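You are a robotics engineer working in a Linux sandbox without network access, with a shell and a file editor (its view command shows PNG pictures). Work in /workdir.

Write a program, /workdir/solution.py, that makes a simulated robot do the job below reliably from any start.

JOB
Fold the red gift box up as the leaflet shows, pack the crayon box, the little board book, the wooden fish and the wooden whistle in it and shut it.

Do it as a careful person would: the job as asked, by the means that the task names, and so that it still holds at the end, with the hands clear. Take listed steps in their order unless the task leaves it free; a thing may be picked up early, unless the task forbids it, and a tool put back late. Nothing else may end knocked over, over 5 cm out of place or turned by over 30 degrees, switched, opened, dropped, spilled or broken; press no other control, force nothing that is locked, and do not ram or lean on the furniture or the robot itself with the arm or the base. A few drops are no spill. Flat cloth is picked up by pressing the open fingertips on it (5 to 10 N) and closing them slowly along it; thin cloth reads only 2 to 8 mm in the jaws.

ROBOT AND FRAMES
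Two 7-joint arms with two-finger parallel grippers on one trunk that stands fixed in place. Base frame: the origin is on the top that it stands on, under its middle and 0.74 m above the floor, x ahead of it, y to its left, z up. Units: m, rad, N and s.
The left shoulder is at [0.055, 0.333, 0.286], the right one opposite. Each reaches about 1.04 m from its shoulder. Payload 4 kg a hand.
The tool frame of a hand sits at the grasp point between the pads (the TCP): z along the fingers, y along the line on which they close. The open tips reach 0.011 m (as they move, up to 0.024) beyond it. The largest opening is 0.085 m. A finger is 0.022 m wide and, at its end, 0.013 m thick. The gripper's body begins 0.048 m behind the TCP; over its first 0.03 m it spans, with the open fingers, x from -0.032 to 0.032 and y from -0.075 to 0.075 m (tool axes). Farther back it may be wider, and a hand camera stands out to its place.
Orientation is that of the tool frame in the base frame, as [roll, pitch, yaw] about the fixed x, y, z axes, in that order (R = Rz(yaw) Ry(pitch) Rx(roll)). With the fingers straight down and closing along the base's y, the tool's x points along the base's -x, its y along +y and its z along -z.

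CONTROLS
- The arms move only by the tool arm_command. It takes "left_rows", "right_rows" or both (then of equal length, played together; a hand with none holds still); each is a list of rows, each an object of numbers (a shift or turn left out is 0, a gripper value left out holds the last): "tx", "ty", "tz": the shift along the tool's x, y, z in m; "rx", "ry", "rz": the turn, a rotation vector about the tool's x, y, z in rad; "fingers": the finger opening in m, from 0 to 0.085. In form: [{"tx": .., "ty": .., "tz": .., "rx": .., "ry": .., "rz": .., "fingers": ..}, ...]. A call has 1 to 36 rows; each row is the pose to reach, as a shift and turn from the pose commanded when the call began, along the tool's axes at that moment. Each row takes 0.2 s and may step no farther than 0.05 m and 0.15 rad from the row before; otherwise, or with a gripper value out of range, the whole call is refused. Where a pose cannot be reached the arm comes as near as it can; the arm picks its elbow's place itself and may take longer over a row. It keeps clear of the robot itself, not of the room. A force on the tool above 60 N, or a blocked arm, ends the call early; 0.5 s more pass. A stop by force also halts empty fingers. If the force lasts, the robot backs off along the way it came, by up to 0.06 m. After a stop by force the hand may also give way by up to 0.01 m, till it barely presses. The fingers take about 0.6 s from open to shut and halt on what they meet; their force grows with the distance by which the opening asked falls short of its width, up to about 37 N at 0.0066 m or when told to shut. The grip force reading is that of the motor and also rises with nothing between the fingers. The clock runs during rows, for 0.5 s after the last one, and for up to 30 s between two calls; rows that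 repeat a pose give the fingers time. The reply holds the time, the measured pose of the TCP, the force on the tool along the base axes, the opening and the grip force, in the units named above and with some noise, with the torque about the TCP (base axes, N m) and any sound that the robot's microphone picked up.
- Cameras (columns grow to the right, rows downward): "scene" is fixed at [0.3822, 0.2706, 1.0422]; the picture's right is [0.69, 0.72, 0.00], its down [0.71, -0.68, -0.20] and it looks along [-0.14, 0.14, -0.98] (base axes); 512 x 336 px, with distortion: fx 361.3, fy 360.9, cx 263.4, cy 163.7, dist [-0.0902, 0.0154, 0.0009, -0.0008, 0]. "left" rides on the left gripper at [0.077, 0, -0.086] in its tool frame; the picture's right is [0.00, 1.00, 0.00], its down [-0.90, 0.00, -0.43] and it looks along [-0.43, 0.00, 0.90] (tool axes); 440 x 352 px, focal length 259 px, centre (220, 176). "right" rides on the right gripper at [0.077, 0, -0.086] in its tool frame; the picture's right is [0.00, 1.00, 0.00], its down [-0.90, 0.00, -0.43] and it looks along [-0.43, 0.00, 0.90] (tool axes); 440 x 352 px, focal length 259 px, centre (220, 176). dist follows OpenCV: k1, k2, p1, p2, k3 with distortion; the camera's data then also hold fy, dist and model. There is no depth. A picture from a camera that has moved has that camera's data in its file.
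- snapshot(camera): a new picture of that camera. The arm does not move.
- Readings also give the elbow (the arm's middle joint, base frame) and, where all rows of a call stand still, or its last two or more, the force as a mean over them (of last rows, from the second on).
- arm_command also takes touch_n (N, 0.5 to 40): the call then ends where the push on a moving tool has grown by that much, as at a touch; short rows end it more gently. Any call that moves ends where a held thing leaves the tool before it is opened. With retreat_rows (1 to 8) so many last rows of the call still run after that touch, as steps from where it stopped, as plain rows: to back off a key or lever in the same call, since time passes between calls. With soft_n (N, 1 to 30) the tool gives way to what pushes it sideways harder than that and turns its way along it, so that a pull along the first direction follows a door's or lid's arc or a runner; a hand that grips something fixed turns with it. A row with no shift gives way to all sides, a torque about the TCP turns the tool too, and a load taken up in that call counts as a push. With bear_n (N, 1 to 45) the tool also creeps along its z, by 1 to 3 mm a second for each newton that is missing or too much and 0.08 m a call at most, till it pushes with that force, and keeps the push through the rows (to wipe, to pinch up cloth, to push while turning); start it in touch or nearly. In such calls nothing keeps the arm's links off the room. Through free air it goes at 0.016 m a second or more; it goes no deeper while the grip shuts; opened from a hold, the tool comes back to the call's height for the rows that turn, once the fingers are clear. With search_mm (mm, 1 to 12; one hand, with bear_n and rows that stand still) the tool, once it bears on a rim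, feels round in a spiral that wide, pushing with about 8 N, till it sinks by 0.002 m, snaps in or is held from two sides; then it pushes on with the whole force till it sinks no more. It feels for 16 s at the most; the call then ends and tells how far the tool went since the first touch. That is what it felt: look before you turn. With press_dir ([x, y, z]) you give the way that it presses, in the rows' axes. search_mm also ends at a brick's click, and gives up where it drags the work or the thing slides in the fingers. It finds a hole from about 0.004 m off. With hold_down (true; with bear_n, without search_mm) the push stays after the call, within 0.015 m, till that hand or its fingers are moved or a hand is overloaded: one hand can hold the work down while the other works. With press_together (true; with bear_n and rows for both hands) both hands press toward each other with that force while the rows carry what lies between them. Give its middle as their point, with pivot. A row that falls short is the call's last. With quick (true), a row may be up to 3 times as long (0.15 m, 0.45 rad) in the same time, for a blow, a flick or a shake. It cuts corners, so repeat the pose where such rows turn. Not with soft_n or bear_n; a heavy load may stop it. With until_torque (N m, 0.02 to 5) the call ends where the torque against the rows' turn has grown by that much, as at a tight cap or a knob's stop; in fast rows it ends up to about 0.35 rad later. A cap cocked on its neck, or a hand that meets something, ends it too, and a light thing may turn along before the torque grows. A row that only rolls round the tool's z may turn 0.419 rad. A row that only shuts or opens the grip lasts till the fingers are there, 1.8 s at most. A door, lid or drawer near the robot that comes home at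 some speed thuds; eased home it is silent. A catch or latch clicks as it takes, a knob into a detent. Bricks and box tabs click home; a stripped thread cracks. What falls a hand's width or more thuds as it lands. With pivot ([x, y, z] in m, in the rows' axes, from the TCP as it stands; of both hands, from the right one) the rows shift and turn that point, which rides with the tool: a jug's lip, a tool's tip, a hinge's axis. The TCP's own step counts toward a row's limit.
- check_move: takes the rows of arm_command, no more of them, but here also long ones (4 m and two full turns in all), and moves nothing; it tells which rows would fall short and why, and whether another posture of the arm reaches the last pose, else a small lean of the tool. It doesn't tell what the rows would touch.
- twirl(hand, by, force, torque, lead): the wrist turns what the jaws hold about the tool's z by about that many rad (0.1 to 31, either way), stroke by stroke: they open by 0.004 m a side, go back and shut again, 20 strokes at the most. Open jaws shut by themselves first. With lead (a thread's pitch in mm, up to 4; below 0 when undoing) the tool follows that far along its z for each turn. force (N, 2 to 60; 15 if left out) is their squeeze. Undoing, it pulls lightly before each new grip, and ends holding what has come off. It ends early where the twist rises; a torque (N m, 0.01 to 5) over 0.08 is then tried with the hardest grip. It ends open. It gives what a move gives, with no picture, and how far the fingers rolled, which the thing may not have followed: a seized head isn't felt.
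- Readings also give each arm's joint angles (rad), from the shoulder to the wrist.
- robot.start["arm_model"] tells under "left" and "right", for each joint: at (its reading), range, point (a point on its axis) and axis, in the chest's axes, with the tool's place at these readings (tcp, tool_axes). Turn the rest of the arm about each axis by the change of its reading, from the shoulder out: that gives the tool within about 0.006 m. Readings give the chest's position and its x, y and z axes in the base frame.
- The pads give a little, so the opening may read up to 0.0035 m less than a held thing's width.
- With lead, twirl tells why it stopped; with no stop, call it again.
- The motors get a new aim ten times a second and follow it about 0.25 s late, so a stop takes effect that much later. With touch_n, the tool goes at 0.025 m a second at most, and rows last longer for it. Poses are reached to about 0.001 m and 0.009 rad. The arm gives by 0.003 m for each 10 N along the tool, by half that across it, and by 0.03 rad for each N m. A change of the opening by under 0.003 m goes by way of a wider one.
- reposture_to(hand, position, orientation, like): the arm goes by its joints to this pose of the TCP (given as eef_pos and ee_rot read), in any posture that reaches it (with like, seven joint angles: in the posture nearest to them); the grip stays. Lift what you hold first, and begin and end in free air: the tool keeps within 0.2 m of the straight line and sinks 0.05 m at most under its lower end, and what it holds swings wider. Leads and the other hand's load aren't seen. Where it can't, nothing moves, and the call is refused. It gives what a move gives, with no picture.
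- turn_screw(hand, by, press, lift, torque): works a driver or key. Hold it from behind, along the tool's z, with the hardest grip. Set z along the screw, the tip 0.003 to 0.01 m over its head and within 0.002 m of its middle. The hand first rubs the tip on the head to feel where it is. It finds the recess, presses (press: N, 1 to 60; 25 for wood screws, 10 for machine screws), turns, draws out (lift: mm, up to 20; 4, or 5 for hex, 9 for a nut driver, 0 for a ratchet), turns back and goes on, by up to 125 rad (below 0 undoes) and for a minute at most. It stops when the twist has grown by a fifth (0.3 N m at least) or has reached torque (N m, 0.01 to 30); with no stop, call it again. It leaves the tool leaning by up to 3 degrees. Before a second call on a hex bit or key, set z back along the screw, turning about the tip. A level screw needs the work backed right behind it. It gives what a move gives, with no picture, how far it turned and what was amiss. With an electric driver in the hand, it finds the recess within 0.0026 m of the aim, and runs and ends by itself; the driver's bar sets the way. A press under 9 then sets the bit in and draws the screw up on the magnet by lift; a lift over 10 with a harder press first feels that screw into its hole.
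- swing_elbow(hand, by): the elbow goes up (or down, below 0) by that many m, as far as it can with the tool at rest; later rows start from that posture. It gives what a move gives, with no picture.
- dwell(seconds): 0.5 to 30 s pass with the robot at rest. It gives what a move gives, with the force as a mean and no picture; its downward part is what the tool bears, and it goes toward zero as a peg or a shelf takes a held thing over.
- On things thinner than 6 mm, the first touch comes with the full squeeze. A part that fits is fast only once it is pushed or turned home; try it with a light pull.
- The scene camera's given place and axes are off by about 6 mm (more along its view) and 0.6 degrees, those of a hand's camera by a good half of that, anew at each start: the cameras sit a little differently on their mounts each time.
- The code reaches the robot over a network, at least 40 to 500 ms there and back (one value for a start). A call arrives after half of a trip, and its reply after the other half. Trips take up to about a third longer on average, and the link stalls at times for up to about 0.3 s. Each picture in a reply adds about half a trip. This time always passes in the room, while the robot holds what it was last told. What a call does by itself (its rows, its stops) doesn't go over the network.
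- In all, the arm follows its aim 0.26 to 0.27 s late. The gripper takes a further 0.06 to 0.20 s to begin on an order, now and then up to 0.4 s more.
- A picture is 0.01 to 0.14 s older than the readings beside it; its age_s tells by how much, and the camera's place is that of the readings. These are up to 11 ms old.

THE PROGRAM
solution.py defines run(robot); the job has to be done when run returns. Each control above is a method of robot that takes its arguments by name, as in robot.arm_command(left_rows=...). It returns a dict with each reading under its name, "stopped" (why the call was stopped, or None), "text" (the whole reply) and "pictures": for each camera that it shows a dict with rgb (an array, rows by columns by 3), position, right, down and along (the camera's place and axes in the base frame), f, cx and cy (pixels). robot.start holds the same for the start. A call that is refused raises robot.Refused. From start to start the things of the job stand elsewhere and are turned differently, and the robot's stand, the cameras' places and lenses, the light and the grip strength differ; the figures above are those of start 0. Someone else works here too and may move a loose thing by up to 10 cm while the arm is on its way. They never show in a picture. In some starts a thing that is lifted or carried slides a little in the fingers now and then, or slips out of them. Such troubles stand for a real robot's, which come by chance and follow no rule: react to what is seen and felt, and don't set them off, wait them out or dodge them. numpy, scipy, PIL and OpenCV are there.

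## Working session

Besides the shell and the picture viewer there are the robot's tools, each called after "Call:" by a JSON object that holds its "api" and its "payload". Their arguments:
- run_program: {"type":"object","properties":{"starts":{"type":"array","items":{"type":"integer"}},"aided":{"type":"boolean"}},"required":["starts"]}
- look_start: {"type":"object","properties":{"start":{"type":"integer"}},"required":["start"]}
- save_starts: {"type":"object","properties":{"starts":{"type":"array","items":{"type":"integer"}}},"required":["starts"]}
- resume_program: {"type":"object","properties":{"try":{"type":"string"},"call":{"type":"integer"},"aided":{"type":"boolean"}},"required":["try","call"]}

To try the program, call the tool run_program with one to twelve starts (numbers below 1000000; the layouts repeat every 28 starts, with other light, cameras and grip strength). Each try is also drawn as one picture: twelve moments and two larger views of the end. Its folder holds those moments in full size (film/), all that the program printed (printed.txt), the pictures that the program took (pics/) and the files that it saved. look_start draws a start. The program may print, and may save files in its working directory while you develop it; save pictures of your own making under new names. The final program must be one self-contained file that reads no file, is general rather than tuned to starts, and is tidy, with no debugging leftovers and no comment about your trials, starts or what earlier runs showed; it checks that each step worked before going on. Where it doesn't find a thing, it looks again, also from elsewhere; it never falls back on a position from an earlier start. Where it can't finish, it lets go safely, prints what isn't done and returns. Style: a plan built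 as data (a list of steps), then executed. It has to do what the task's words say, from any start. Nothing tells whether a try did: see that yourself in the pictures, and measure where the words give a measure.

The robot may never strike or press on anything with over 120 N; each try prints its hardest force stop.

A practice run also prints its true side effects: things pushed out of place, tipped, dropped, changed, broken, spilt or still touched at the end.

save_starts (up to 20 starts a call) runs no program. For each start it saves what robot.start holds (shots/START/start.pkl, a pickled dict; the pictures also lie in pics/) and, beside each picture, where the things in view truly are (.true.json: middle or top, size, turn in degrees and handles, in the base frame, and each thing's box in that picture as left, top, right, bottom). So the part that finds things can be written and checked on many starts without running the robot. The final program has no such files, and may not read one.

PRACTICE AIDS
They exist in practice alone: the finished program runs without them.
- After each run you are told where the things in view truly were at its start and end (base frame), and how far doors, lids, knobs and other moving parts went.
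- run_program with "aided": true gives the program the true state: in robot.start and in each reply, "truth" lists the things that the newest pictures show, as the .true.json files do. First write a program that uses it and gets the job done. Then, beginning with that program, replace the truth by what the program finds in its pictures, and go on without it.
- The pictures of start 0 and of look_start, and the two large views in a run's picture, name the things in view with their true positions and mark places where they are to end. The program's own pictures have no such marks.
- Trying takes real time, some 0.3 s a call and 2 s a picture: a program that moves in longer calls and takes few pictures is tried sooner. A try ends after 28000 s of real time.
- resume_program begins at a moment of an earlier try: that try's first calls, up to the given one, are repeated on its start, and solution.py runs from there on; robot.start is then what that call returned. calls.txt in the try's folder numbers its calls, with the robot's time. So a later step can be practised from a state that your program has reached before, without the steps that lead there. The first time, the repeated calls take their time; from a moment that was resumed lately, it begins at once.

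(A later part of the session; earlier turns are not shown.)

Call:
{"api": "run_program", "payload": {"starts": [34,42,54,29,35,48,55,40], "aided": true}}

```text
start 34: the program ran to its end; ended at 1476 s after 540 calls; force stops 0; side effects: none; picture: runs/063_start34/film.png
truly, at the start (base frame, m): red gift box middle [0.205, -0.218, 0.002], turned 78.0 degrees; crayon box middle [0.389, -0.652, 0.009], turned -117.0 degrees; red gift box inside top [0.201, -0.217, 0.003], turned 78.0 degrees; little board book middle [0.393, -0.259, 0.009], turned -123.0 degrees; wooden fish middle [0.509, -0.441, 0.009], turned -134.0 degrees; wooden whistle middle [0.378, -0.405, 0.009], turned -130.0 degrees; gift box leaflet middle [0.422, -0.011, 0.133], turned -51.0 degrees; red gift box left front ear middle [0.266, -0.354, 0.002], turned to -0.0 degrees (shut 90.0, open 0.0); red gift box right front ear middle [0.314, -0.117, 0.002], turned to -0.0 degrees (shut 90.0, open 0.0); red gift box left inner wall middle [0.166, -0.407, 0.002], turned to 0.0 degrees (shut 90.0, open 0.0); red gift box right inner wall middle [0.243, -0.029, 0.002], turned to 0.0 degrees (shut 90.0, open 0.0)
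truly, at the end (base frame, m): red gift box middle [0.429, -0.369, 0.002], turned -49.0 degrees; crayon box middle [0.691, -0.216, 0.009], turned -90.0 degrees; red gift box inside top [0.432, -0.366, 0.003], turned -49.0 degrees; little board book middle [0.601, -0.312, 0.009], turned 0.0 degrees; wooden fish middle [0.177, -0.063, 0.009], turned -62.0 degrees; wooden whistle middle [0.124, 0.079, 0.009], turned -30.0 degrees; red gift box tuck flap middle [0.489, -0.317, 0.2], turned to 0.7 degrees (shut 90.0, open 0.0); red gift box right lid wing middle [0.555, -0.404, 0.118], turned to 1.4 degrees (shut 90.0, open 0.0); red gift box lid middle [0.483, -0.322, 0.117], turned to 1.0 degrees (shut 90.0, open 0.0); gift box leaflet middle [0.422, -0.011, 0.133], turned -51.0 degrees; red gift box left lid wing middle [0.412, -0.24, 0.118], turned to 0.2 degrees (shut 90.0, open 0.0); red gift box right back ear middle [0.52, -0.417, 0.033], turned to 87.3 degrees (shut 90.0, open 0.0); red gift box right front ear middle [0.466, -0.463, 0.031], turned to 90.5 degrees (shut 90.0, open 0.0); red gift box back wall middle [0.476, -0.328, 0.031], turned to 83.3 degrees (shut 90.0, open 0.0); red gift box front wall middle [0.384, -0.409, 0.031], turned to 86.4 degrees (shut 90.0, open 0.0); red gift box right outer wall middle [0.514, -0.465, 0.002], turned to 0.1 degrees (shut 90.0, open 0.0)
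truly, parts that move: red gift box left front ear turns from 90 (shut) to 0 (open) degrees: -0 at the start, -21.6 to 155.3 on the way, 92.2 at the end; red gift box right front ear turns from 90 (shut) to 0 (open) degrees: -0 at the start, -21.6 to 151.9 on the way, 90.5 at the end; red gift box left inner wall turns from 90 (shut) to 0 (open) degrees: 0 at the start, 0 to 0 on the way, -0 at the end; red gift box right inner wall turns from 90 (shut) to 0 (open) degrees: 0 at the start, -0.9 to 1 on the way, -0.1 at the end; red gift box right outer wall turns from 90 (shut) to 0 (open) degrees: -0 at the start, -1.3 to 0.9 on the way, 0.1 at the end; red gift box right wall top turns from 90 (shut) to 0 (open) degrees: 0 at the start, -0.9 to 0.4 on the way, -0 at the end; red gift box front wall turns from 90 (shut) to 0 (open) degrees: 0 at the start, 0 to 144 on the way, 86.4 at the end; red gift box right back ear turns from 90 (shut) to 0 (open) degrees: 0 at the start, -26.8 to 151.1 on the way, 87.3 at the end
Could not raise the back wall: no free way for the right hand
Could not roll the right wall over its ears and lock it: the card did not lock
Could not roll the right wall over its ears and lock it: the card did not lock
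Could not roll the right wall over its ears and lock it: the card did not lock
Could not roll the right wall over its ears and lock it: the card did not lock
FAILED at 5 roll the right wall over its ears and lock it

start 42: the program ran to its end; ended at 2080 s after 667 calls; force stops 0; side effects: none; picture: runs/063_start42/film.png
truly, at the start (base frame, m): red gift box middle [0.156, -0.137, 0.002], turned -117.0 degrees; crayon box middle [0.015, 0.178, 0.009], turned -2.0 degrees; red gift box inside top [0.159, -0.139, 0.003], turned -117.0 degrees; little board book middle [0.301, 0.404, 0.009], turned -129.0 degrees; wooden fish middle [0.144, 0.236, 0.009], turned 68.0 degrees; wooden whistle middle [0.163, 0.343, 0.009], turned -71.0 degrees; red gift box left back ear middle [0.289, -0.07, 0.002], turned to 0.0 degrees (shut 90.0, open 0.0); red gift box left inner wall middle [0.245, 0.034, 0.002], turned to 0.0 degrees (shut 90.0, open 0.0); red gift box left lid wing middle [0.363, -0.123, 0.002], turned to 0.0 degrees (shut 90.0, open 0.0); red gift box left wall top middle [0.23, 0.005, 0.002], turned to 0.0 degrees (shut 90.0, open 0.0); red gift box left outer wall middle [0.215, -0.024, 0.002], turned to -0.0 degrees (shut 90.0, open 0.0); red gift box back wall middle [0.234, -0.178, 0.002], turned to -0.0 degrees (shut 90.0, open 0.0); red gift box left front ear middle [0.134, 0.01, 0.002], turned to -0.0 degrees (shut 90.0, open 0.0); red gift box lid middle [0.311, -0.219, 0.002], turned to -0.0 degrees (shut 90.0, open 0.0); red gift box tuck flap middle [0.385, -0.257, 0.002], turned to -0.0 degrees (shut 90.0, open 0.0)
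truly, at the end (base frame, m): red gift box middle [0.238, -0.074, 0.002], turned -109.0 degrees; red gift box right wall top middle [0.207, -0.164, 0.061], turned to 80.8 degrees (shut 90.0, open 0.0); red gift box lid middle [0.239, -0.074, 0.058], turned to 91.0 degrees (shut 90.0, open 0.0); red gift box right lid wing middle [0.211, -0.152, 0.037], turned to 102.3 degrees (shut 90.0, open 0.0); red gift box right inner wall middle [0.208, -0.161, 0.033], turned to 98.4 degrees (shut 90.0, open 0.0); red gift box right outer wall middle [0.205, -0.167, 0.031], turned to 89.6 degrees (shut 90.0, open 0.0); red gift box back wall middle [0.293, -0.094, 0.031], turned to 91.3 degrees (shut 90.0, open 0.0); red gift box front wall middle [0.182, -0.055, 0.031], turned to 89.1 degrees (shut 90.0, open 0.0); red gift box left wall top middle [0.27, 0.015, 0.061], turned to 82.8 degrees (shut 90.0, open 0.0); red gift box left inner wall middle [0.269, 0.012, 0.032], turned to 96.5 degrees (shut 90.0, open 0.0); red gift box left outer wall middle [0.271, 0.018, 0.031], turned to 89.6 degrees (shut 90.0, open 0.0)
truly, parts that move: red gift box left back ear turns from 90 (shut) to 0 (open) degrees: 0 at the start, -25.2 to 148.5 on the way, 89.5 at the end; red gift box left inner wall turns from 90 (shut) to 0 (open) degrees: 0 at the start, 0 to 105.3 on the way, 96.5 at the end; red gift box left lid wing turns from 90 (shut) to 0 (open) degrees: 0 at the start, 0 to 163.4 on the way, 94.7 at the end; red gift box left wall top turns from 90 (shut) to 0 (open) degrees: 0 at the start, -0.6 to 91.8 on the way, 82.8 at the end; red gift box left outer wall turns from 90 (shut) to 0 (open) degrees: -0 at the start, -1.6 to 90.4 on the way, 89.6 at the end; red gift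 box back wall turns from 90 (shut) to 0 (open) degrees: -0 at the start, -0 to 146.6 on the way, 91.3 at the end; red gift box left front ear turns from 90 (shut) to 0 (open) degrees: -0 at the start, -9 to 153.4 on the way, 89.5 at the end; red gift box lid turns from 90 (shut) to 0 (open) degrees: -0 at the start, -2.2 to 91 on the way, 91 at the end
Could not raise the front wall: the card did not stay folded
Could not pack the board book: the fingers met something on their way down
Could not shut the lid: the card did not stay folded

start 54: the program ran to its end; ended at 1639 s after 563 calls; force stops 0; side effects: none; picture: runs/063_start54/film.png
truly, at the start (base frame, m): red gift box middle [0.162, 0.135, 0.002], turned 28.0 degrees; crayon box middle [0.026, -0.121, 0.009], turned 143.0 degrees; red gift box inside top [0.16, 0.139, 0.003], turned 28.0 degrees; little board book middle [0.229, -0.079, 0.009], turned 5.0 degrees; wooden fish middle [0.287, -0.307, 0.009], turned -19.0 degrees; wooden whistle middle [0.323, -0.016, 0.009], turned -135.0 degrees; gift box leaflet middle [0.492, 0.083, 0.133], turned -90.0 degrees; red gift box right inner wall middle [0.333, 0.225, 0.002], turned to 0.0 degrees (shut 90.0, open 0.0); red gift box right front ear middle [0.309, 0.115, 0.002], turned to -0.0 degrees (shut 90.0, open 0.0); red gift box right wall top middle [0.304, 0.21, 0.002], turned to 0.0 degrees (shut 90.0, open 0.0); red gift box right outer wall middle [0.275, 0.195, 0.002], turned to -0.0 degrees (shut 90.0, open 0.0); red gift box right back ear middle [0.228, 0.269, 0.002], turned to 0.0 degrees (shut 90.0, open 0.0); red gift box front wall middle [0.203, 0.057, 0.002], turned to 0.0 degrees (shut 90.0, open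 0.0); red gift box right lid wing middle [0.176, 0.342, 0.002], turned to 0.0 degrees (shut 90.0, open 0.0); red gift box back wall middle [0.12, 0.214, 0.002], turned to -0.0 degrees (shut 90.0, open 0.0)
truly, at the end (base frame, m): red gift box middle [0.389, -0.255, 0.002], turned -37.0 degrees; crayon box middle [0.353, -0.22, 0.012], turned -127.0 degrees; red gift box inside top [0.391, -0.252, 0.003], turned -37.0 degrees; little board book middle [0.509, 0.65, 0.009], turned -120.0 degrees; wooden fish middle [0.391, 0.705, 0.009], turned 118.0 degrees; wooden whistle middle [0.451, 0.56, 0.009], turned 0.0 degrees; red gift box tuck flap middle [0.431, -0.2, 0.201], turned to 0.7 degrees (shut 90.0, open 0.0); red gift box right lid wing middle [0.515, -0.269, 0.119], turned to 1.2 degrees (shut 90.0, open 0.0); red gift box right wall top middle [0.465, -0.313, 0.061], turned to 80.4 degrees (shut 90.0, open 0.0); red gift box lid middle [0.429, -0.203, 0.118], turned to 0.1 degrees (shut 90.0, open 0.0); red gift box right outer wall middle [0.467, -0.315, 0.031], turned to 89.6 degrees (shut 90.0, open 0.0); red gift box right inner wall middle [0.462, -0.311, 0.033], turned to 98.8 degrees (shut 90.0, open 0.0); red gift box front wall middle [0.353, -0.302, 0.031], turned to 90.0 degrees (shut 90.0, open 0.0); red gift box back wall middle [0.426, -0.207, 0.031], turned to 86.7 degrees (shut 90.0, open 0.0); red gift box left lid wing middle [0.342, -0.137, 0.119], turned to 0.2 degrees (shut 90.0, open 0.0); red gift box left wall top middle [0.313, -0.198, 0.061], turned to 81.0 degrees (shut 90.0, open 0.0)
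truly, parts that move: red gift box right inner wall turns from 90 (shut) to 0 (open) degrees: 0 at the start, 0 to 106.2 on the way, 98.8 at the end; red gift box right front ear turns from 90 (shut) to 0 (open) degrees: -0 at the start, -25.7 to 152.4 on the way, 89.5 at the end; red gift box right wall top turns from 90 (shut) to 0 (open) degrees: 0 at the start, -0.5 to 93.5 on the way, 80.4 at the end; red gift box right outer wall turns from 90 (shut) to 0 (open) degrees: -0 at the start, -0.9 to 90.4 on the way, 89.6 at the end; red gift box right back ear turns from 90 (shut) to 0 (open) degrees: 0 at the start, -29.7 to 149.7 on the way, 89.5 at the end; red gift box front wall turns from 90 (shut) to 0 (open) degrees: 0 at the start, 0 to 145.5 on the way, 90 at the end; red gift box right lid wing turns from 90 (shut) to 0 (open) degrees: 0 at the start, 0 to 2.3 on the way, 1.2 at the end; red gift box back wall turns from 90 (shut) to 0 (open) degrees: -0 at the start, -0 to 148.4 on the way, 86.7 at the end
Could not raise the back wall: the crayon box is not where it can be taken up
Could not roll the left wall over its ears and lock it: the card did not lock
Could not pack the crayon box: the left hand was stopped: stopped in row 19 (left hand): the held thing left the tool; the commanded pose is now the measured one
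Could not pack the board book: no free way for the left hand
Could not pack the board book: no free way for the left hand
Could not pack the board book: no free way for the left hand
Could not pack the board book: no free way for the left hand
FAILED at 8 pack the board book

start 29: the program ran to its end; ended at 1952 s after 661 calls; force stops 0; side effects: none; picture: runs/063_start29/film.png
truly, at the start (base frame, m): red gift box middle [0.215, -0.202, 0.002], turned 96.0 degrees; crayon box middle [0.227, 0.304, 0.009], turned -97.0 degrees; red gift box inside top [0.211, -0.202, 0.003], turned 96.0 degrees; little board book middle [0.24, 0.112, 0.009], turned 123.0 degrees; wooden fish middle [0.127, 0.246, 0.009], turned 32.0 degrees; wooden whistle middle [0.109, 0.045, 0.009], turned 77.0 degrees; red gift box front wall middle [0.303, -0.193, 0.002], turned to 0.0 degrees (shut 90.0, open 0.0); red gift box left front ear middle [0.314, -0.313, 0.002], turned to -0.0 degrees (shut 90.0, open 0.0); red gift box right front ear middle [0.29, -0.072, 0.002], turned to -0.0 degrees (shut 90.0, open 0.0); red gift box left outer wall middle [0.228, -0.329, 0.002], turned to -0.0 degrees (shut 90.0, open 0.0); red gift box right outer wall middle [0.202, -0.074, 0.002], turned to -0.0 degrees (shut 90.0, open 0.0); red gift box left wall top middle [0.231, -0.362, 0.002], turned to 0.0 degrees (shut 90.0, open 0.0); red gift box right wall top middle [0.199, -0.041, 0.002], turned to 0.0 degrees (shut 90.0, open 0.0); red gift box left inner wall middle [0.234, -0.394, 0.002], turned to 0.0 degrees (shut 90.0, open 0.0); red gift box right inner wall middle [0.196, -0.009, 0.002], turned to 0.0 degrees (shut 90.0, open 0.0); red gift box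 back wall middle [0.127, -0.21, 0.002], turned to -0.0 degrees (shut 90.0, open 0.0)
truly, at the end (base frame, m): red gift box left wall top middle [0.248, 0.161, 0.061], turned to 81.6 degrees (shut 90.0, open 0.0); red gift box lid middle [0.256, 0.066, 0.059], turned to 90.1 degrees (shut 90.0, open 0.0); red gift box left lid wing middle [0.248, 0.152, 0.037], turned to 93.8 degrees (shut 90.0, open 0.0); red gift box left inner wall middle [0.248, 0.158, 0.033], turned to 97.6 degrees (shut 90.0, open 0.0); red gift box left outer wall middle [0.247, 0.165, 0.031], turned to 89.6 degrees (shut 90.0, open 0.0); red gift box back wall middle [0.314, 0.071, 0.031], turned to 91.3 degrees (shut 90.0, open 0.0); red gift box right wall top middle [0.263, -0.028, 0.061], turned to 81.2 degrees (shut 90.0, open 0.0); red gift box front wall middle [0.196, 0.062, 0.031], turned to 89.1 degrees (shut 90.0, open 0.0); red gift box right lid wing middle [0.262, -0.019, 0.037], turned to 94.1 degrees (shut 90.0, open 0.0); red gift box right inner wall middle [0.263, -0.025, 0.033], turned to 98.0 degrees (shut 90.0, open 0.0); red gift box right outer wall middle [0.263, -0.032, 0.031], turned to 89.6 degrees (shut 90.0, open 0.0)
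truly, parts that move: red gift box front wall turns from 90 (shut) to 0 (open) degrees: 0 at the start, 0 to 144.1 on the way, 89.1 at the end; red gift box left front ear turns from 90 (shut) to 0 (open) degrees: -0 at the start, -21.9 to 152.5 on the way, 89.5 at the end; red gift box right front ear turns from 90 (shut) to 0 (open) degrees: -0 at the start, -21.9 to 149.3 on the way, 89.5 at the end; red gift box left outer wall turns from 90 (shut) to 0 (open) degrees: -0 at the start, -0 to 90.4 on the way, 89.6 at the end; red gift box right outer wall turns from 90 (shut) to 0 (open) degrees: -0 at the start, -1.2 to 90.4 on the way, 89.6 at the end; red gift box left wall top turns from 90 (shut) to 0 (open) degrees: 0 at the start, 0 to 96.8 on the way, 81.6 at the end; red gift box right wall top turns from 90 (shut) to 0 (open) degrees: 0 at the start, -0.5 to 93.8 on the way, 81.2 at the end; red gift box left inner wall turns from 90 (shut) to 0 (open) degrees: 0 at the start, 0 to 109.9 on the way, 97.6 at the end

start 35: the program ran to its end; ended at 2023 s after 624 calls; force stops 0; side effects: none; picture: runs/063_start35/film.png
truly, at the start (base frame, m): red gift box middle [0.233, -0.231, 0.002], turned 101.0 degrees; crayon box middle [0.254, 0.158, 0.009], turned -62.0 degrees; red gift box inside top [0.229, -0.231, 0.003], turned 101.0 degrees; little board book middle [0.148, 0.159, 0.009], turned 161.0 degrees; wooden fish middle [0.158, 0.286, 0.009], turned -23.0 degrees; wooden whistle middle [0.001, 0.11, 0.009], turned 177.0 degrees; red gift box left front ear middle [0.341, -0.333, 0.002], turned to -0.0 degrees (shut 90.0, open 0.0); red gift box front wall middle [0.319, -0.214, 0.002], turned to 0.0 degrees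 (shut 90.0, open 0.0); red gift box right front ear middle [0.296, -0.095, 0.002], turned to -0.0 degrees (shut 90.0, open 0.0); red gift box left outer wall middle [0.257, -0.356, 0.002], turned to -0.0 degrees (shut 90.0, open 0.0); red gift box left wall top middle [0.263, -0.389, 0.002], turned to 0.0 degrees (shut 90.0, open 0.0); red gift box left inner wall middle [0.269, -0.42, 0.002], turned to 0.0 degrees (shut 90.0, open 0.0); red gift box right inner wall middle [0.196, -0.041, 0.002], turned to 0.0 degrees (shut 90.0, open 0.0); red gift box right outer wall middle [0.209, -0.105, 0.002], turned to -0.0 degrees (shut 90.0, open 0.0)
truly, at the end (base frame, m): red gift box left wall top middle [0.266, 0.005, 0.061], turned to 81.5 degrees (shut 90.0, open 0.0); red gift box right wall top middle [0.263, -0.185, 0.061], turned to 81.1 degrees (shut 90.0, open 0.0); red gift box left lid wing middle [0.266, -0.005, 0.037], turned to 95.8 degrees (shut 90.0, open 0.0); red gift box right lid wing middle [0.263, -0.175, 0.037], turned to 96.1 degrees (shut 90.0, open 0.0); red gift box left inner wall middle [0.266, 0.002, 0.033], turned to 97.7 degrees (shut 90.0, open 0.0); red gift box left outer wall middle [0.266, 0.009, 0.031], turned to 89.6 degrees (shut 90.0, open 0.0); red gift box right inner wall middle [0.263, -0.181, 0.033], turned to 98.2 degrees (shut 90.0, open 0.0); red gift box right outer wall middle [0.263, -0.188, 0.031], turned to 89.6 degrees (shut 90.0, open 0.0); red gift box lid middle [0.265, -0.09, 0.058], turned to 91.0 degrees (shut 90.0, open 0.0); red gift box back wall middle [0.323, -0.091, 0.031], turned to 91.3 degrees (shut 90.0, open 0.0); red gift box front wall middle [0.205, -0.089, 0.031], turned to 89.0 degrees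 (shut 90.0, open 0.0)
truly, parts that move: red gift box left front ear turns from 90 (shut) to 0 (open) degrees: -0 at the start, -21.4 to 151.6 on the way, 89.5 at the end; red gift box front wall turns from 90 (shut) to 0 (open) degrees: 0 at the start, 0 to 143.9 on the way, 89 at the end; red gift box right front ear turns from 90 (shut) to 0 (open) degrees: -0 at the start, -21.4 to 152.1 on the way, 89.5 at the end; red gift box left outer wall turns from 90 (shut) to 0 (open) degrees: -0 at the start, -0 to 90.4 on the way, 89.6 at the end; red gift box left wall top turns from 90 (shut) to 0 (open) degrees: 0 at the start, 0 to 92.1 on the way, 81.5 at the end; red gift box left inner wall turns from 90 (shut) to 0 (open) degrees: 0 at the start, 0 to 103.6 on the way, 97.7 at the end; red gift box right inner wall turns from 90 (shut) to 0 (open) degrees: 0 at the start, 0 to 106.3 on the way, 98.2 at the end; red gift box right outer wall turns from 90 (shut) to 0 (open) degrees: -0 at the start, -2 to 90.4 on the way, 89.6 at the end
Could not raise the front wall: the card did not stay folded
Looking at the table: no free way for the left hand

start 48: the program ran to its end; ended at 1776 s after 646 calls; force stops 0; side effects: none; picture: runs/063_start48/film.png
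truly, at the start (base frame, m): red gift box middle [0.182, -0.143, 0.002], turned -167.0 degrees; crayon box middle [0.319, 0.114, 0.009], turned 110.0 degrees; red gift box inside top [0.183, -0.147, 0.003], turned -167.0 degrees; little board book middle [0.051, 0.225, 0.009], turned 11.0 degrees; wooden fish middle [0.182, 0.105, 0.009], turned -130.0 degrees; wooden whistle middle [0.21, 0.273, 0.009], turned 35.0 degrees; red gift box left inner wall middle [0.37, -0.099, 0.002], turned to -0.0 degrees (shut 90.0, open 0.0); red gift box left wall top middle [0.339, -0.106, 0.002], turned to -0.0 degrees (shut 90.0, open 0.0); red gift box left outer wall middle [0.307, -0.114, 0.002], turned to -0.0 degrees (shut 90.0, open 0.0); red gift box left front ear middle [0.28, -0.031, 0.002], turned to -0.0 degrees (shut 90.0, open 0.0); red gift box left back ear middle [0.32, -0.2, 0.002], turned to 0.0 degrees (shut 90.0, open 0.0); red gift box front wall middle [0.162, -0.058, 0.002], turned to 0.0 degrees (shut 90.0, open 0.0); red gift box left lid wing middle [0.329, -0.29, 0.002], turned to 0.0 degrees (shut 90.0, open 0.0); red gift box back wall middle [0.203, -0.23, 0.002], turned to -0.0 degrees (shut 90.0, open 0.0); red gift box lid middle [0.223, -0.314, 0.002], turned to -0.0 degrees (shut 90.0, open 0.0)
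truly, at the end (base frame, m): red gift box middle [0.244, 0.052, 0.002], turned -81.0 degrees; crayon box middle [0.242, 0.104, 0.012], turned -171.0 degrees; red gift box inside top [0.248, 0.052, 0.003], turned -81.0 degrees; little board book middle [0.272, 0.052, 0.012], turned -170.0 degrees; wooden fish middle [0.277, 0.0, 0.012], turned 7.0 degrees; wooden whistle middle [0.22, 0.02, 0.012], turned -81.0 degrees; red gift box left wall top middle [0.229, 0.146, 0.061], turned to 82.5 degrees (shut 90.0, open 0.0); red gift box lid middle [0.244, 0.052, 0.058], turned to 91.0 degrees (shut 90.0, open 0.0); red gift box left lid wing middle [0.231, 0.136, 0.037], turned to 93.9 degrees (shut 90.0, open 0.0); red gift box left inner wall middle [0.23, 0.142, 0.032], turned to 96.7 degrees (shut 90.0, open 0.0); red gift box left outer wall middle [0.229, 0.149, 0.031], turned to 89.6 degrees (shut 90.0, open 0.0); red gift box front wall middle [0.185, 0.042, 0.031], turned to 89.1 degrees (shut 90.0, open 0.0); red gift box tuck flap middle [0.188, 0.043, 0.03], turned to 88.6 degrees (shut 90.0, open 0.0); red gift box back wall middle [0.302, 0.061, 0.031], turned to 91.3 degrees (shut 90.0, open 0.0); red gift box right wall top middle [0.259, -0.042, 0.061], turned to 84.4 degrees (shut 90.0, open 0.0); red gift box right lid wing middle [0.257, -0.032, 0.037], turned to 96.2 degrees (shut 90.0, open 0.0)
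truly, parts that move: red gift box left inner wall turns from 90 (shut) to 0 (open) degrees: -0 at the start, -0 to 99.5 on the way, 96.7 at the end; red gift box left wall top turns from 90 (shut) to 0 (open) degrees: -0 at the start, -0 to 91.8 on the way, 82.5 at the end; red gift box left outer wall turns from 90 (shut) to 0 (open) degrees: -0 at the start, -0 to 90.4 on the way, 89.6 at the end; red gift box left front ear turns from 90 (shut) to 0 (open) degrees: -0 at the start, -24.2 to 150.8 on the way, 89.5 at the end; red gift box left back ear turns from 90 (shut) to 0 (open) degrees: 0 at the start, -28.5 to 149 on the way, 89.5 at the end; red gift box front wall turns from 90 (shut) to 0 (open) degrees: 0 at the start, 0 to 145 on the way, 89.1 at the end; red gift box left lid wing turns from 90 (shut) to 0 (open) degrees: 0 at the start, -0.2 to 158.5 on the way, 93.9 at the end; red gift box back wall turns from 90 (shut) to 0 (open) degrees: -0 at the start, -0 to 148.2 on the way, 91.3 at the end
Could not pack the crayon box: the right hand was stopped: stopped in row 5 (right hand): the held thing left the tool; the commanded pose is now the measured one

start 55: the program ran to its end; ended at 1990 s after 709 calls; force stops 0; side effects: none; picture: runs/063_start55/film.png
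truly, at the start (base frame, m): red gift box middle [0.174, -0.157, 0.002], turned 9.0 degrees; crayon box middle [0.247, 0.225, 0.009], turned -171.0 degrees; red gift box inside top [0.173, -0.153, 0.003], turned 9.0 degrees; little board book middle [0.317, 0.124, 0.009], turned 162.0 degrees; wooden fish middle [0.238, 0.319, 0.009], turned 33.0 degrees; wooden whistle middle [0.041, 0.178, 0.009], turned -131.0 degrees; red gift box right back ear middle [0.28, -0.052, 0.002], turned to 0.0 degrees (shut 90.0, open 0.0); red gift box right inner wall middle [0.364, -0.127, 0.002], turned to -0.0 degrees (shut 90.0, open 0.0); red gift box right wall top middle [0.333, -0.132, 0.002], turned to -0.0 degrees (shut 90.0, open 0.0); red gift box right outer wall middle [0.3, -0.137, 0.002], turned to -0.0 degrees (shut 90.0, open 0.0); red gift box right lid wing middle [0.254, 0.034, 0.002], turned to 0.0 degrees (shut 90.0, open 0.0); red gift box right front ear middle [0.307, -0.225, 0.002], turned to -0.0 degrees (shut 90.0, open 0.0); red gift box back wall middle [0.16, -0.07, 0.002], turned to -0.0 degrees (shut 90.0, open 0.0); red gift box lid middle [0.146, 0.016, 0.002], turned to -0.0 degrees (shut 90.0, open 0.0); red gift box tuck flap middle [0.133, 0.098, 0.002], turned to -0.0 degrees (shut 90.0, open 0.0); red gift box front wall middle [0.187, -0.244, 0.002], turned to 0.0 degrees (shut 90.0, open 0.0)
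truly, at the end (base frame, m): red gift box right wall top middle [0.234, -0.144, 0.061], turned to 81.6 degrees (shut 90.0, open 0.0); red gift box lid middle [0.248, -0.05, 0.058], turned to 91.0 degrees (shut 90.0, open 0.0); red gift box right lid wing middle [0.236, -0.134, 0.037], turned to 96.3 degrees (shut 90.0, open 0.0); red gift box right inner wall middle [0.235, -0.141, 0.033], turned to 97.6 degrees (shut 90.0, open 0.0); red gift box right outer wall middle [0.234, -0.148, 0.031], turned to 89.6 degrees (shut 90.0, open 0.0); red gift box back wall middle [0.305, -0.058, 0.031], turned to 91.3 degrees (shut 90.0, open 0.0); red gift box front wall middle [0.189, -0.042, 0.031], turned to 89.1 degrees (shut 90.0, open 0.0); red gift box left wall top middle [0.261, 0.044, 0.061], turned to 82.3 degrees (shut 90.0, open 0.0); red gift box left lid wing middle [0.259, 0.035, 0.036], turned to 93.2 degrees (shut 90.0, open 0.0); red gift box left inner wall middle [0.26, 0.04, 0.032], turned to 97.0 degrees (shut 90.0, open 0.0); red gift box left outer wall middle [0.261, 0.047, 0.031], turned to 89.6 degrees (shut 90.0, open 0.0)
truly, parts that move: red gift box right back ear turns from 90 (shut) to 0 (open) degrees: 0 at the start, -26.8 to 151.2 on the way, 89.5 at the end; red gift box right inner wall turns from 90 (shut) to 0 (open) degrees: -0 at the start, -0 to 99.7 on the way, 97.6 at the end; red gift box right wall top turns from 90 (shut) to 0 (open) degrees: -0 at the start, -0.5 to 92.2 on the way, 81.6 at the end; red gift box right outer wall turns from 90 (shut) to 0 (open) degrees: -0 at the start, -1.7 to 90.4 on the way, 89.6 at the end; red gift box right lid wing turns from 90 (shut) to 0 (open) degrees: 0 at the start, 0 to 164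 on the way, 96.3 at the end; red gift box right front ear turns from 90 (shut) to 0 (open) degrees: -0 at the start, -26.5 to 153.1 on the way, 89.5 at the end; red gift box back wall turns from 90 (shut) to 0 (open) degrees: -0 at the start, -0.1 to 147.1 on the way, 91.3 at the end; red gift box lid turns from 90 (shut) to 0 (open) degrees: -0 at the start, -2.1 to 91 on the way, 91 at the end

start 40: the program ran to its end; ended at 2808 s after 852 calls; force stops 0; side effects: none; picture: runs/063_start40/film.png
truly, at the start (base frame, m): red gift box middle [0.345, 0.333, 0.002], turned 88.0 degrees; crayon box middle [0.315, 0.676, 0.009], turned 62.0 degrees; red gift box inside top [0.341, 0.333, 0.003], turned 88.0 degrees; little board book middle [0.006, 0.707, 0.009], turned -1.0 degrees; wooden fish middle [0.141, 0.558, 0.009], turned -133.0 degrees; wooden whistle middle [0.402, 0.636, 0.009], turned 70.0 degrees; red gift box left inner wall middle [0.338, 0.14, 0.002], turned to 0.0 degrees (shut 90.0, open 0.0); red gift box left wall top middle [0.339, 0.172, 0.002], turned to 0.0 degrees (shut 90.0, open 0.0); red gift box left outer wall middle [0.34, 0.205, 0.002], turned to -0.0 degrees (shut 90.0, open 0.0); red gift box left front ear middle [0.428, 0.209, 0.002], turned to -0.0 degrees (shut 90.0, open 0.0); red gift box left back ear middle [0.254, 0.216, 0.002], turned to 0.0 degrees (shut 90.0, open 0.0); red gift box left lid wing middle [0.165, 0.231, 0.002], turned to 0.0 degrees (shut 90.0, open 0.0); red gift box front wall middle [0.434, 0.33, 0.002], turned to 0.0 degrees (shut 90.0, open 0.0); red gift box right inner wall middle [0.353, 0.526, 0.002], turned to 0.0 degrees (shut 90.0, open 0.0); red gift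 box back wall middle [0.257, 0.337, 0.002], turned to -0.0 degrees (shut 90.0, open 0.0); red gift box right wall top middle [0.352, 0.494, 0.002], turned to 0.0 degrees (shut 90.0, open 0.0)
truly, at the end (base frame, m): red gift box middle [0.282, 0.086, 0.002], turned -78.0 degrees; crayon box middle [0.279, 0.136, 0.012], turned -167.0 degrees; red gift box inside top [0.286, 0.086, 0.003], turned -78.0 degrees; little board book middle [0.312, 0.087, 0.012], turned 104.0 degrees; wooden fish middle [0.318, 0.037, 0.012], turned 17.0 degrees; wooden whistle middle [0.263, 0.051, 0.013], turned 104.0 degrees; red gift box left wall top middle [0.262, 0.179, 0.061], turned to 81.5 degrees (shut 90.0, open 0.0); red gift box lid middle [0.283, 0.086, 0.058], turned to 91.0 degrees (shut 90.0, open 0.0); red gift box left lid wing middle [0.264, 0.169, 0.037], turned to 94.7 degrees (shut 90.0, open 0.0); red gift box left inner wall middle [0.263, 0.175, 0.033], turned to 97.7 degrees (shut 90.0, open 0.0); red gift box left outer wall middle [0.261, 0.182, 0.031], turned to 89.6 degrees (shut 90.0, open 0.0); red gift box left front ear middle [0.229, 0.171, 0.03], turned to 89.5 degrees (shut 90.0, open 0.0); red gift box left back ear middle [0.293, 0.185, 0.029], turned to 89.5 degrees (shut 90.0, open 0.0); red gift box front wall middle [0.224, 0.073, 0.031], turned to 89.0 degrees (shut 90.0, open 0.0); red gift box tuck flap middle [0.227, 0.073, 0.03], turned to 88.6 degrees (shut 90.0, open 0.0); red gift box back wall middle [0.339, 0.098, 0.031], turned to 91.3 degrees (shut 90.0, open 0.0)
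truly, parts that move: red gift box left inner wall turns from 90 (shut) to 0 (open) degrees: 0 at the start, 0 to 108.1 on the way, 97.7 at the end; red gift box left wall top turns from 90 (shut) to 0 (open) degrees: 0 at the start, 0 to 92.3 on the way, 81.5 at the end; red gift box left outer wall turns from 90 (shut) to 0 (open) degrees: -0 at the start, -0 to 90.4 on the way, 89.6 at the end; red gift box left front ear turns from 90 (shut) to 0 (open) degrees: -0 at the start, -11.9 to 153 on the way, 89.5 at the end; red gift box left back ear turns from 90 (shut) to 0 (open) degrees: 0 at the start, -27.8 to 146.4 on the way, 89.5 at the end; red gift box left lid wing turns from 90 (shut) to 0 (open) degrees: 0 at the start, 0 to 159.7 on the way, 94.7 at the end; red gift box front wall turns from 90 (shut) to 0 (open) degrees: 0 at the start, 0 to 140.5 on the way, 89 at the end; red gift box right inner wall turns from 90 (shut) to 0 (open) degrees: 0 at the start, 0 to 108.5 on the way, 97.4 at the end
Could not pack the wooden fish: the left hand was stopped: stopped in row 5 (left hand): the held thing left the tool; the commanded pose is now the measured one
Could not pack the wooden whistle: the wooden whistle is not between the fingers
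Could not pack the wooden whistle: the left hand was stopped: stopped in row 20 (left hand): the held thing left the tool; the commanded pose is now the measured one
Could not pack the wooden whistle: the wooden whistle lies out of the hands' reach
Could not shut the lid: the card did not stay folded
Could not shut the lid: the card did not stay folded
Could not shut the lid: the card did not stay folded
Could not shut the lid: the card did not stay folded
FAILED at 14 shut the lid
```

```bash
cd /workdir; W=150; for s in 29 35 42 48 55 40; do echo "== $s"; grep -E "toy_in_box|slot_shifts|MET" runs/063_start$s/log.txt | sed -e 's/  */ /g' | grep -v "slot_shifts \[\[0.0, 0.0, 0.0\]" | cut -c1-130; done; for s in 42 40; do grep -A30 "STEP 14" runs/063_start$s/log.txt | sed -e 's/  */ /g' | cut -c1-170 | head -24; done
```

```text
== 29
[355] toy_in_box crayon box [ -0.0524 0.0088 -92.2449] score 0.61 true [-0.0506 0.0064 0.012 ] 
[398] toy_in_box board book [ 0.0051 0.0159 -92.9606] score 0.71 true [0.0035 0.0216 0.012 ] 
[436] toy_in_box wooden fish [ 0.0537 0.0163 -88.1934] score 0.76 true [0.0526 0.0245 0.012 ] 
[468] toy_in_box wooden whistle [ 0.0255 -0.0294 2.9898] score 0.83 true [ 0.0257 -0.0263 0.012 ] 
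== 35
[325] toy_in_box crayon box [ -0.0518 0.0055 -89.7985] score 0.57 true [-0.0488 0.0056 0.012 ] 
[367] toy_in_box board book [ 0.0059 0.0159 -85.3777] score 0.73 true [0.0049 0.0177 0.012 ] 
[393] toy_in_box wooden fish [ 0.0556 0.0138 -88.087 ] score 0.75 true [0.0559 0.021 0.012 ] 
[458] toy_in_box wooden whistle [ 0.0247 -0.0302 0.2768] score 0.77 true [ 0.0259 -0.0305 0.012 ] 
== 42
[338] toy_in_box crayon box [ -0.0499 0.0056 -90.68 ] score 0.63 true [-0.0499 0.0059 0.012 ] 
[377] slot_shifts [[1.0, 0.0, 0.0], [-41.0, -14.0, 17.0]]
[390] toy_in_box board book [ 0.0076 0.0191 -89.7366] score 0.62 true [0.0063 0.0192 0.012 ] 
[439] toy_in_box wooden fish [ 0.0563 0.0148 -85.7561] score 0.74 true [0.0547 0.0187 0.012 ] 
[473] toy_in_box wooden whistle [ 0.0264 -0.0261 2.0547] score 0.70 true [ 0.0253 -0.029 0.012 ] 
== 48
[335] toy_in_box crayon box None score 0.00 true [-0.036 -0.234 0.009] (15s)
[360] toy_in_box crayon box [ -0.049 0.0089 -89.928 ] score 0.69 true [-0.05 0.007 0.012] 
[380] slot_shifts [[1.0, 0.0, 0.0], [-41.0, -14.0, 17.0]]
[392] toy_in_box board book [ 0.004 0.019 -93.0492] score 0.55 true [0.006 0.019 0.012] 
[429] toy_in_box wooden fish [ 0.0556 0.0294 88.3221] score 0.75 true [0.0549 0.0229 0.012 ] 
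[471] toy_in_box wooden whistle [ 0.0261 -0.0296 1.982 ] score 0.75 true [ 0.0271 -0.0294 0.012 ] 
== 55
[371] toy_in_box crayon box [ -0.0517 0.0053 -86.8828] score 0.66 true [-0.0498 0.0042 0.012 ] 
[411] toy_in_box board book [ 0.0066 0.0183 -90.4492] score 0.63 true [0.0053 0.0199 0.012 ] 
[444] toy_in_box wooden fish [ 0.0555 0.025 95.798 ] score 0.78 true [0.0557 0.0201 0.012 ] 
[526] slot_shifts [[0.0, -1.0, 0.0], [-63.0, 18.0, 17.0]]
[540] toy_in_box wooden whistle [ 0.0241 -0.0295 1.0237] score 0.74 true [ 0.0224 -0.031 0.012 ] 
== 40
[328] toy_in_box crayon box [ -0.0495 0.0062 -88.3814] score 0.69 true [-0.0491 0.005 0.012 ] 
[340] slot_shifts [[1.0, 0.0, 0.0], [-41.0, -14.0, 17.0]]
[352] toy_in_box board book [ 0.0071 0.02 -88.4826] score 0.83 true [0.0064 0.0187 0.012 ] 
[389] toy_in_box wooden fish None score 0.46 true [ 0.447 -0.0723 0.009 ] (16s)
[420] toy_in_box wooden fish [ 0.0547 0.0304 94.6642] score 0.82 true [0.0545 0.0236 0.012 ] 
[455] toy_in_box wooden whistle None score 0.04 true [ 0.2754 -0.2123 0.01 ] (13s)
[617] toy_in_box wooden whistle [ 0.031 -0.0275 -0.2054] score 0.85 true [ 0.0289 -0.0271 0.013 ] 
[606] STEP 14 shut the lid
[606] destination 0.48 right 8 -> [ 0.2417 -0.0739 -109.6544] (13s)
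[610] check_box q=0.95 d=[-0.3 4.1] 0.6 err(u,v,yaw) -0.9 -0.9 -0.7 
[613] nip right 0.0029 
[624] fit q=1.00 mis=8214 
[624] look [ 0.242 -0.074 -109.334] err(u,v,yaw) -0.0 1.0 -0.3 | | T 
[624] bring_box [ 0.242 -0.0743 -109.3345] left cost 0.48 lying 0.00 (15s)
[634] wait 10 bw=91 l=82 tf=97 rlw=108 
[644] fit q=0.99 mis=619 l=81
[644] fit q=0.99 mis=634 t=88 l=81
[644] fit q=0.71 mis=5687 t=75 l=14
[644] look [ 0.239 -0.074 -109.53 ] err(u,v,yaw) -0.1 0.6 -0.5 | t=89 | T rlw=102 
[644] PRINT Could not shut the lid: the card did not stay folded
[648] fit q=0.99 mis=594 l=81
[648] fit q=0.97 mis=782 t=87 l=80
[648] fit q=0.71 mis=5179 t=83 l=28
[648] look [ 0.238 -0.074 -109.519] err(u,v,yaw) 0.3 0.6 -0.5 | t=88 | T 
[648] destination 0.52 (9s)
[648] bring_box [ 0.2385 -0.0744 -109.5189] left cost 0.52 lying 0.00 (9s)
[658] wait 10 l=91 tf=89 
[667] fit q=0.99 mis=547 l=83
[667] fit q=0.99 mis=576 t=89 l=82
[667] fit q=0.74 mis=5092 t=82 l=21
[667] look [ 0.238 -0.075 -109.37 ] err(u,v,yaw) 0.4 0.7 -0.4 | l=83 | T 
[745] STEP 14 shut the lid
[745] destination 0.36 right 17 -> [ 0.2837 0.0867 -77.8149] (14s)
[748] check_box q=1.00 d=[-0.6 2.7] -0.0 err(u,v,yaw) -1.2 -0.8 0.2 
[751] nip right 0.0030 
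[761] fit q=0.99 mis=8630 
[761] look [ 0.284 0.085 -77.725] err(u,v,yaw) 1.2 0.6 0.3 | | T 
[761] bring_box [ 0.2838 0.085 -77.7247] right cost 0.36 lying 0.00 (16s)
[771] wait 10 bw=91 l=91 tf=89 
[780] fit q=1.00 mis=783 t=94 l=82
[780] fit q=1.00 mis=810 t=95 l=81
[780] fit q=0.79 mis=4437 t=93 l=22
[780] look [ 0.282 0.084 -77.653] err(u,v,yaw) 1.5 -0.9 0.3 | l=82 | T 
[780] PRINT Could not shut the lid: the card did not stay folded
[785] fit q=0.99 mis=1066 l=81
[785] fit q=0.99 mis=1168 t=88 l=80
[785] fit q=0.79 mis=3645 t=104 l=36
[785] look [ 0.283 0.085 -77.712] err(u,v,yaw) 1.2 -0.7 0.3 | l=81 | T 
[785] destination 0.36 (14s)
[785] bring_box [ 0.2826 0.0847 -77.7121] right cost 0.36 lying 0.00 (14s)
[794] wait 10 
[804] fit q=1.00 mis=822 t=95 l=82
[804] fit q=1.00 mis=825 t=95 l=81
[804] fit q=0.79 mis=4373 t=93 l=24
[804] look [ 0.282 0.085 -77.617] err(u,v,yaw) 1.4 -0.8 0.4 | t=95 l=82 | T 
```

```bash
cd /workdir && awk -F'[][]' '($2>=625 && $2<=637)||($2>=655&&$2<=660)' runs/063_start42/trace.txt; for s in 29 35 48 55 40; do grep -B3 -A2 -E " l=(9[01])" runs/063_start$s/trace.txt | sed -n '3,5p' | cut -c1-90;  done; ./sm 8 | grep "==" | sed 's/.*|//'
```

```text
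[625] l 2 66 235 o36.0 F(0 0 -1) Fo(0 1 0)   -0.0 1.0 -0.3
[626] l -1 6 144 o36.9 F(0 1 1) Fo(0 0 0) bw=91 l=20 tf=113  -0.0 1.0 -0.3
[627] r -1 130 57 o60.1 F(1 -1 0) Fo(0 0 3)   -0.0 1.0 -0.3
[629] r 1 69 40 o60.1 F(0 0 0) Fo(0 0 3)   -0.0 1.0 -0.3
[630] l -0 -27 75 o52.2 F(-1 0 2) Fo(0 -1 -1) l=68 tf=110  -0.0 1.0 -0.3
[631] l 1 -33 78 o62.8 F(0 1 2) Fo(0 0 0) l=70 tf=103  -0.4 2.0 -0.3
[632] l 2 -40 80 o75.2 F(-1 1 3) Fo(0 0 0)   -1.6 2.6 -0.3
[633] l 2 -37 66 o78.1 F(-3 6 15) Fo(1 -1 0) l=81 tf=98  -1.6 2.6 -0.3
[634] l 2 -38 65 o77.7 F(-2 5 14) Fo(-1 -1 0) rlw=108  -1.6 2.6 -0.3
[635] l 0 -42 68 o75.4 F(0 0 2) Fo(-1 0 0) l=83 tf=96 rlw=104  -1.0 3.9 -0.3
[636] l 1 -44 138 o75.1 F(0 0 0) Fo(-1 0 0) rlw=102  -1.0 3.9 -0.3
[637] r 1 130 58 o60.1 F(-2 0 0) Fo(-1 0 0)   -1.0 3.9 -0.3
[655] l 1 -33 78 o61.8 F(0 0 1) Fo(0 0 1)   0.3 0.6 -0.5
[656] l 0 -40 80 o75.2 F(1 0 -1) Fo(-1 0 0)   0.3 0.6 -0.5
[657] l -1 -43 59 o75.7 F(1 0 3) Fo(-1 -1 0) l=91 tf=89  0.3 0.6 -0.5
[658] l -1 -43 59 o75.7 F(0 1 4) Fo(0 0 0)   0.3 0.6 -0.5
[659] l -1 -43 69 o75.5 F(0 0 0) Fo(0 0 1)   0.3 0.6 -0.5
[660] l 1 -43 140 o75.5 F(0 0 0) Fo(0 0 -1)   0.3 0.6 -0.5
[614] l -1 -39 79 o76.0 F(0 1 1) Fo(0 0 1)   1.5 2.9 -0.0
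[615] l 0 -44 60 o75.8 F(-1 0 4) Fo(0 1 0) l=90 tf=89  0.5 3.9 -0.0
[616] l 0 -44 60 o75.8 F(-1 1 1) Fo(0 -1 0)   0.5 3.9 -0.0
[636] r 1 -40 80 o75.2 F(1 -1 1) Fo(0 0 -1) l=71  -1.2 2.9 -0.3
[637] r -0 -42 59 o76.2 F(1 -1 4) Fo(1 0 0) l=91 tf=89  -0.2 2.7 -0.3
[638] r -0 -42 59 o76.2 F(0 -1 4) Fo(-1 0 0)   -0.2 2.7 -0.3
[697] l -1 -39 81 o75.6 F(0 2 3) Fo(0 0 0) l=69  -0.3 2.1 0.6
[698] l -1 -42 60 o75.6 F(-1 -1 3) Fo(0 0 -1) l=91 tf=89  -0.3 2.1 0.6
[699] l -1 -43 59 o75.2 F(0 0 3) Fo(0 0 0)   -0.3 2.1 0.6
[769] r -1 -40 81 o75.8 F(1 2 2) Fo(0 -1 1) l=70  1.2 0.6 0.3
[770] r -0 -43 60 o75.8 F(-1 0 3) Fo(0 0 0) l=90 tf=90  1.2 0.6 0.3
[771] r 0 -44 60 o75.8 F(-1 0 3) Fo(0 0 0)   1.2 0.6 0.3
  103 t 1951 cpu 262
  76 t 1476 cpu 229
  107 t 2022 cpu 288
  144 t 2807 cpu 457
  113 t 2080 cpu 324
  110 t 1776 cpu 272
  92 t 1618 cpu 317
  117 t 1990 cpu 298
```

```bash
cd /workdir && grep -v "fit q" runs/063_start34/log.txt | awk -F'[][]' '$2>=70' | grep -E "STEP 5" -A14 | sed -e 's/  */ /g' | cut -c1-150; grep -E "PRINT" runs/063_start34/log.txt | cut -c1-60; n=$(grep -m1 "did not lock" runs/063_start34/log.txt | sed 's/\[\([0-9]*\)\].*/\1/'); awk -F'[][]' -v n=$n '($2>=n-38 && $2<=n-18)' runs/063_start34/trace.txt
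```

```text
[318] STEP 5 roll the right wall over its ears and lock it
[318] destination 2.16 right 20 -> [ 0.4344 -0.3666 -50.435 ] (15s)
[322] check_box q=1.00 d=[-1.5 -1. ] -0.4 err(u,v,yaw) -0.5 1.6 -0.4 
[325] nip right 0.0024 
[337] look [ 0.436 -0.369 -50.346] err(u,v,yaw) 0.6 -1.1 -0.3 | | T 
[337] bring_box [ 0.4355 -0.3692 -50.3464] right cost 2.17 lying 0.02 (17s)
[340] check_box q=0.97 d=[0.6 0.5] 0.0 err(u,v,yaw) 0.6 -1.1 -0.3 
[343] nip left 0.0028 
[362] wait 3 fw=90 bw=87 
[386] look [ 0.433 -0.369 -50.046] err(u,v,yaw) 1.3 -0.6 -0.0 | | T rfe=86 fw=86 
[386] PRINT Could not roll the right wall over its ears and lock it: the card did not lock
[390] look [ 0.433 -0.369 -49.919] err(u,v,yaw) 1.1 -0.7 0.1 | | T 
[390] destination 2.20 (15s)
[390] bring_box [ 0.4332 -0.3693 -49.9189] right cost 2.19 lying 0.01 (16s)
[393] check_box q=0.97 d=[0.2 0.7] 0.1 err(u,v,yaw) 1.1 -0.7 0.1 
[120] PRINT Could not raise the back wall: no free way for t
[386] PRINT Could not roll the right wall over its ears and 
[438] PRINT Could not roll the right wall over its ears and 
[490] PRINT Could not roll the right wall over its ears and 
[540] PRINT Could not roll the right wall over its ears and 
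[348] r 123 62 138 o0.0 F(0 0 0) Fo(-1 0 6)   1.1 1.0 -0.3
[349] r 123 100 134 o0.0 F(-1 0 0) Fo(-1 0 5) bw=88  1.1 1.0 -0.3
[350] r 186 98 134 o0.0 F(0 0 0) Fo(-1 -1 4)   1.1 1.0 -0.3
[351] r 246 2 93 o0.0 F(0 0 -1) Fo(1 0 3)   1.1 1.0 -0.3
[353] r 244 -1 90 o0.0 F(0 0 0) Fo(1 1 3)   1.1 1.0 -0.3
[354] r 245 1 31 o0.0 F(1 -1 0) Fo(0 0 4)   1.1 1.0 -0.3
[355] r 243 -1 0 o0.0 F(-1 0 0) Fo(1 -1 3)   1.1 1.0 -0.3
[356] r 230 0 -0 o0.0 F(2 0 1) Fo(-2 0 6)   2.5 1.2 -0.3
[357] r 165 2 97 o0.0 F(0 0 0) Fo(-1 -1 4)   1.8 1.8 -0.3
[358] r 57 1 71 o0.0 F(0 0 0) Fo(-1 -1 4)   1.8 1.8 -0.3
[359] r 92 -17 57 o68.8 F(1 0 0) Fo(0 0 4)   1.8 1.8 -0.3
[360] r 93 -13 12 o16.4 F(0 -1 0) Fo(0 -1 3)   1.9 0.4 -0.3
[361] r 94 -15 12 o3.3 F(-1 1 0) Fo(0 -1 2)   1.1 1.1 0.7
[362] r 94 -15 12 o3.3 F(-3 1 0) Fo(1 0 5)   1.1 1.1 0.7
[363] r 95 -16 12 o7.3 F(0 0 -1) Fo(-1 -1 4)   1.9 0.4 -0.3
[364] r 94 -16 3 o7.3 F(-1 0 4) Fo(0 0 4)   1.9 0.4 -0.3
[365] r 94 -15 13 o16.2 F(0 0 1) Fo(0 0 6)   1.9 0.4 -0.3
[366] r 94 -16 14 o3.3 F(-3 0 0) Fo(2 0 4)   1.1 1.0 -0.3
[367] r 95 -15 8 o3.3 F(-8 -1 19) Fo(3 2 3) rfe=88 fw=92  1.1 1.0 -0.3
[368] r 97 -17 9 o30.0 F(0 0 0) Fo(0 1 4) fw=90  1.9 0.4 -0.3
```

```bash
cd /workdir && for r in runs/06[23]_*; do grep -H -A1 -E "^\[[0-9]+\] [lr] -?2(2[5-9]|3[0-5]) -?[0-9] -?[0-2] " $r/trace.txt | grep -v "^--" | sed -e 's/runs.//' -e 's/.trace.txt.//' -e 's/Fo([^)]*)//' -e 's/ o[0-9.]*//' -e 's/  */ /g' | paste - - | sed -e 's/\t[0-9a-z_]*\[[0-9]*\]/ ->/' | cut -c1-140; done; echo; for r in runs/06[23]_*; do grep -H -A1 -E "^\[[0-9]+\] [lr] -?[0-9]+ 29[0-9] -?[0-2] " $r/trace.txt | grep -v "^--" | sed -e 's/runs.//' -e 's/.trace.txt.//' -e 's/Fo([^)]*)//' -e 's/ o[0-9.]*//' -e 's/  */ /g' | cut -c1-100; done
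```

```text
062_start26[269] l 230 0 0 F(4 0 1) 1.7 0.2 0.1 -> l 168 -2 99 F(2 0 2) riw=10 rwt=16 row=47 1.0 -0.5 0.1
062_start26[332] l -231 1 -0 F(-4 1 0) -1.6 -0.8 0.6 -> l -167 2 99 F(-1 0 0) low=49 lwt=15 liw=10 0.5 0.0 0.6
062_start26[376] l -228 0 0 F(-1 0 0) -0.1 -0.2 0.3 -> l -165 -0 98 F(0 0 0) low=58 -0.1 -0.2 0.3
062_start26[406] l -228 0 0 F(-2 1 3) 0.3 0.3 0.4 -> l -166 -0 99 F(0 0 0) low=59 0.3 0.3 0.4
062_start26[448] l -228 1 0 F(0 0 0) -0.3 -1.2 -0.3 -> l -165 -0 98 F(0 -1 0) low=59 -0.3 -1.2 -0.3
062_start6[218] l 232 -1 -0 F(5 0 2) 0.9 1.4 0.3 -> l 165 -1 99 F(0 -1 0) riw=8 row=50 rwt=14 1.1 0.4 -0.7
063_start34[356] r 230 0 -0 F(2 0 1) 2.5 1.2 -0.3 -> r 165 2 97 F(0 0 0) 1.8 1.8 -0.3
063_start34[408] r 232 1 1 F(5 1 0) 0.3 -0.0 0.1 -> r 168 0 97 F(1 0 1) -0.4 0.6 0.1
063_start34[460] r 235 1 -1 F(12 1 -4) 2.0 -0.6 0.4 -> r 164 3 98 F(0 0 0) 1.2 -0.0 0.4
063_start54[400] l -227 0 -0 F(-1 0 0) -5.0 -0.9 0.6 -> l -166 1 99 F(0 0 0) low=6 -5.0 -0.9 0.6
063_start54[447] l -231 -0 -0 F(-6 1 3) -0.3 0.1 -0.5 -> l -169 0 100 F(0 0 -1) low=51 lwt=9 liw=8 -1.2 -0.3 0.5

062_start26[118] l -49 297 0 F(1 5 0) -2.9 0.0 -0.2
062_start26[119] l -50 180 190 F(-1 0 1) l=2 -2.9 0.0 -0.2
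062_start26[146] l -49 297 1 F(2 7 0) -3.2 0.0 0.8
062_start26[147] l -51 179 189 F(0 1 -2) bw=48 l=16 tf=4 -3.2 0.0 0.8
```

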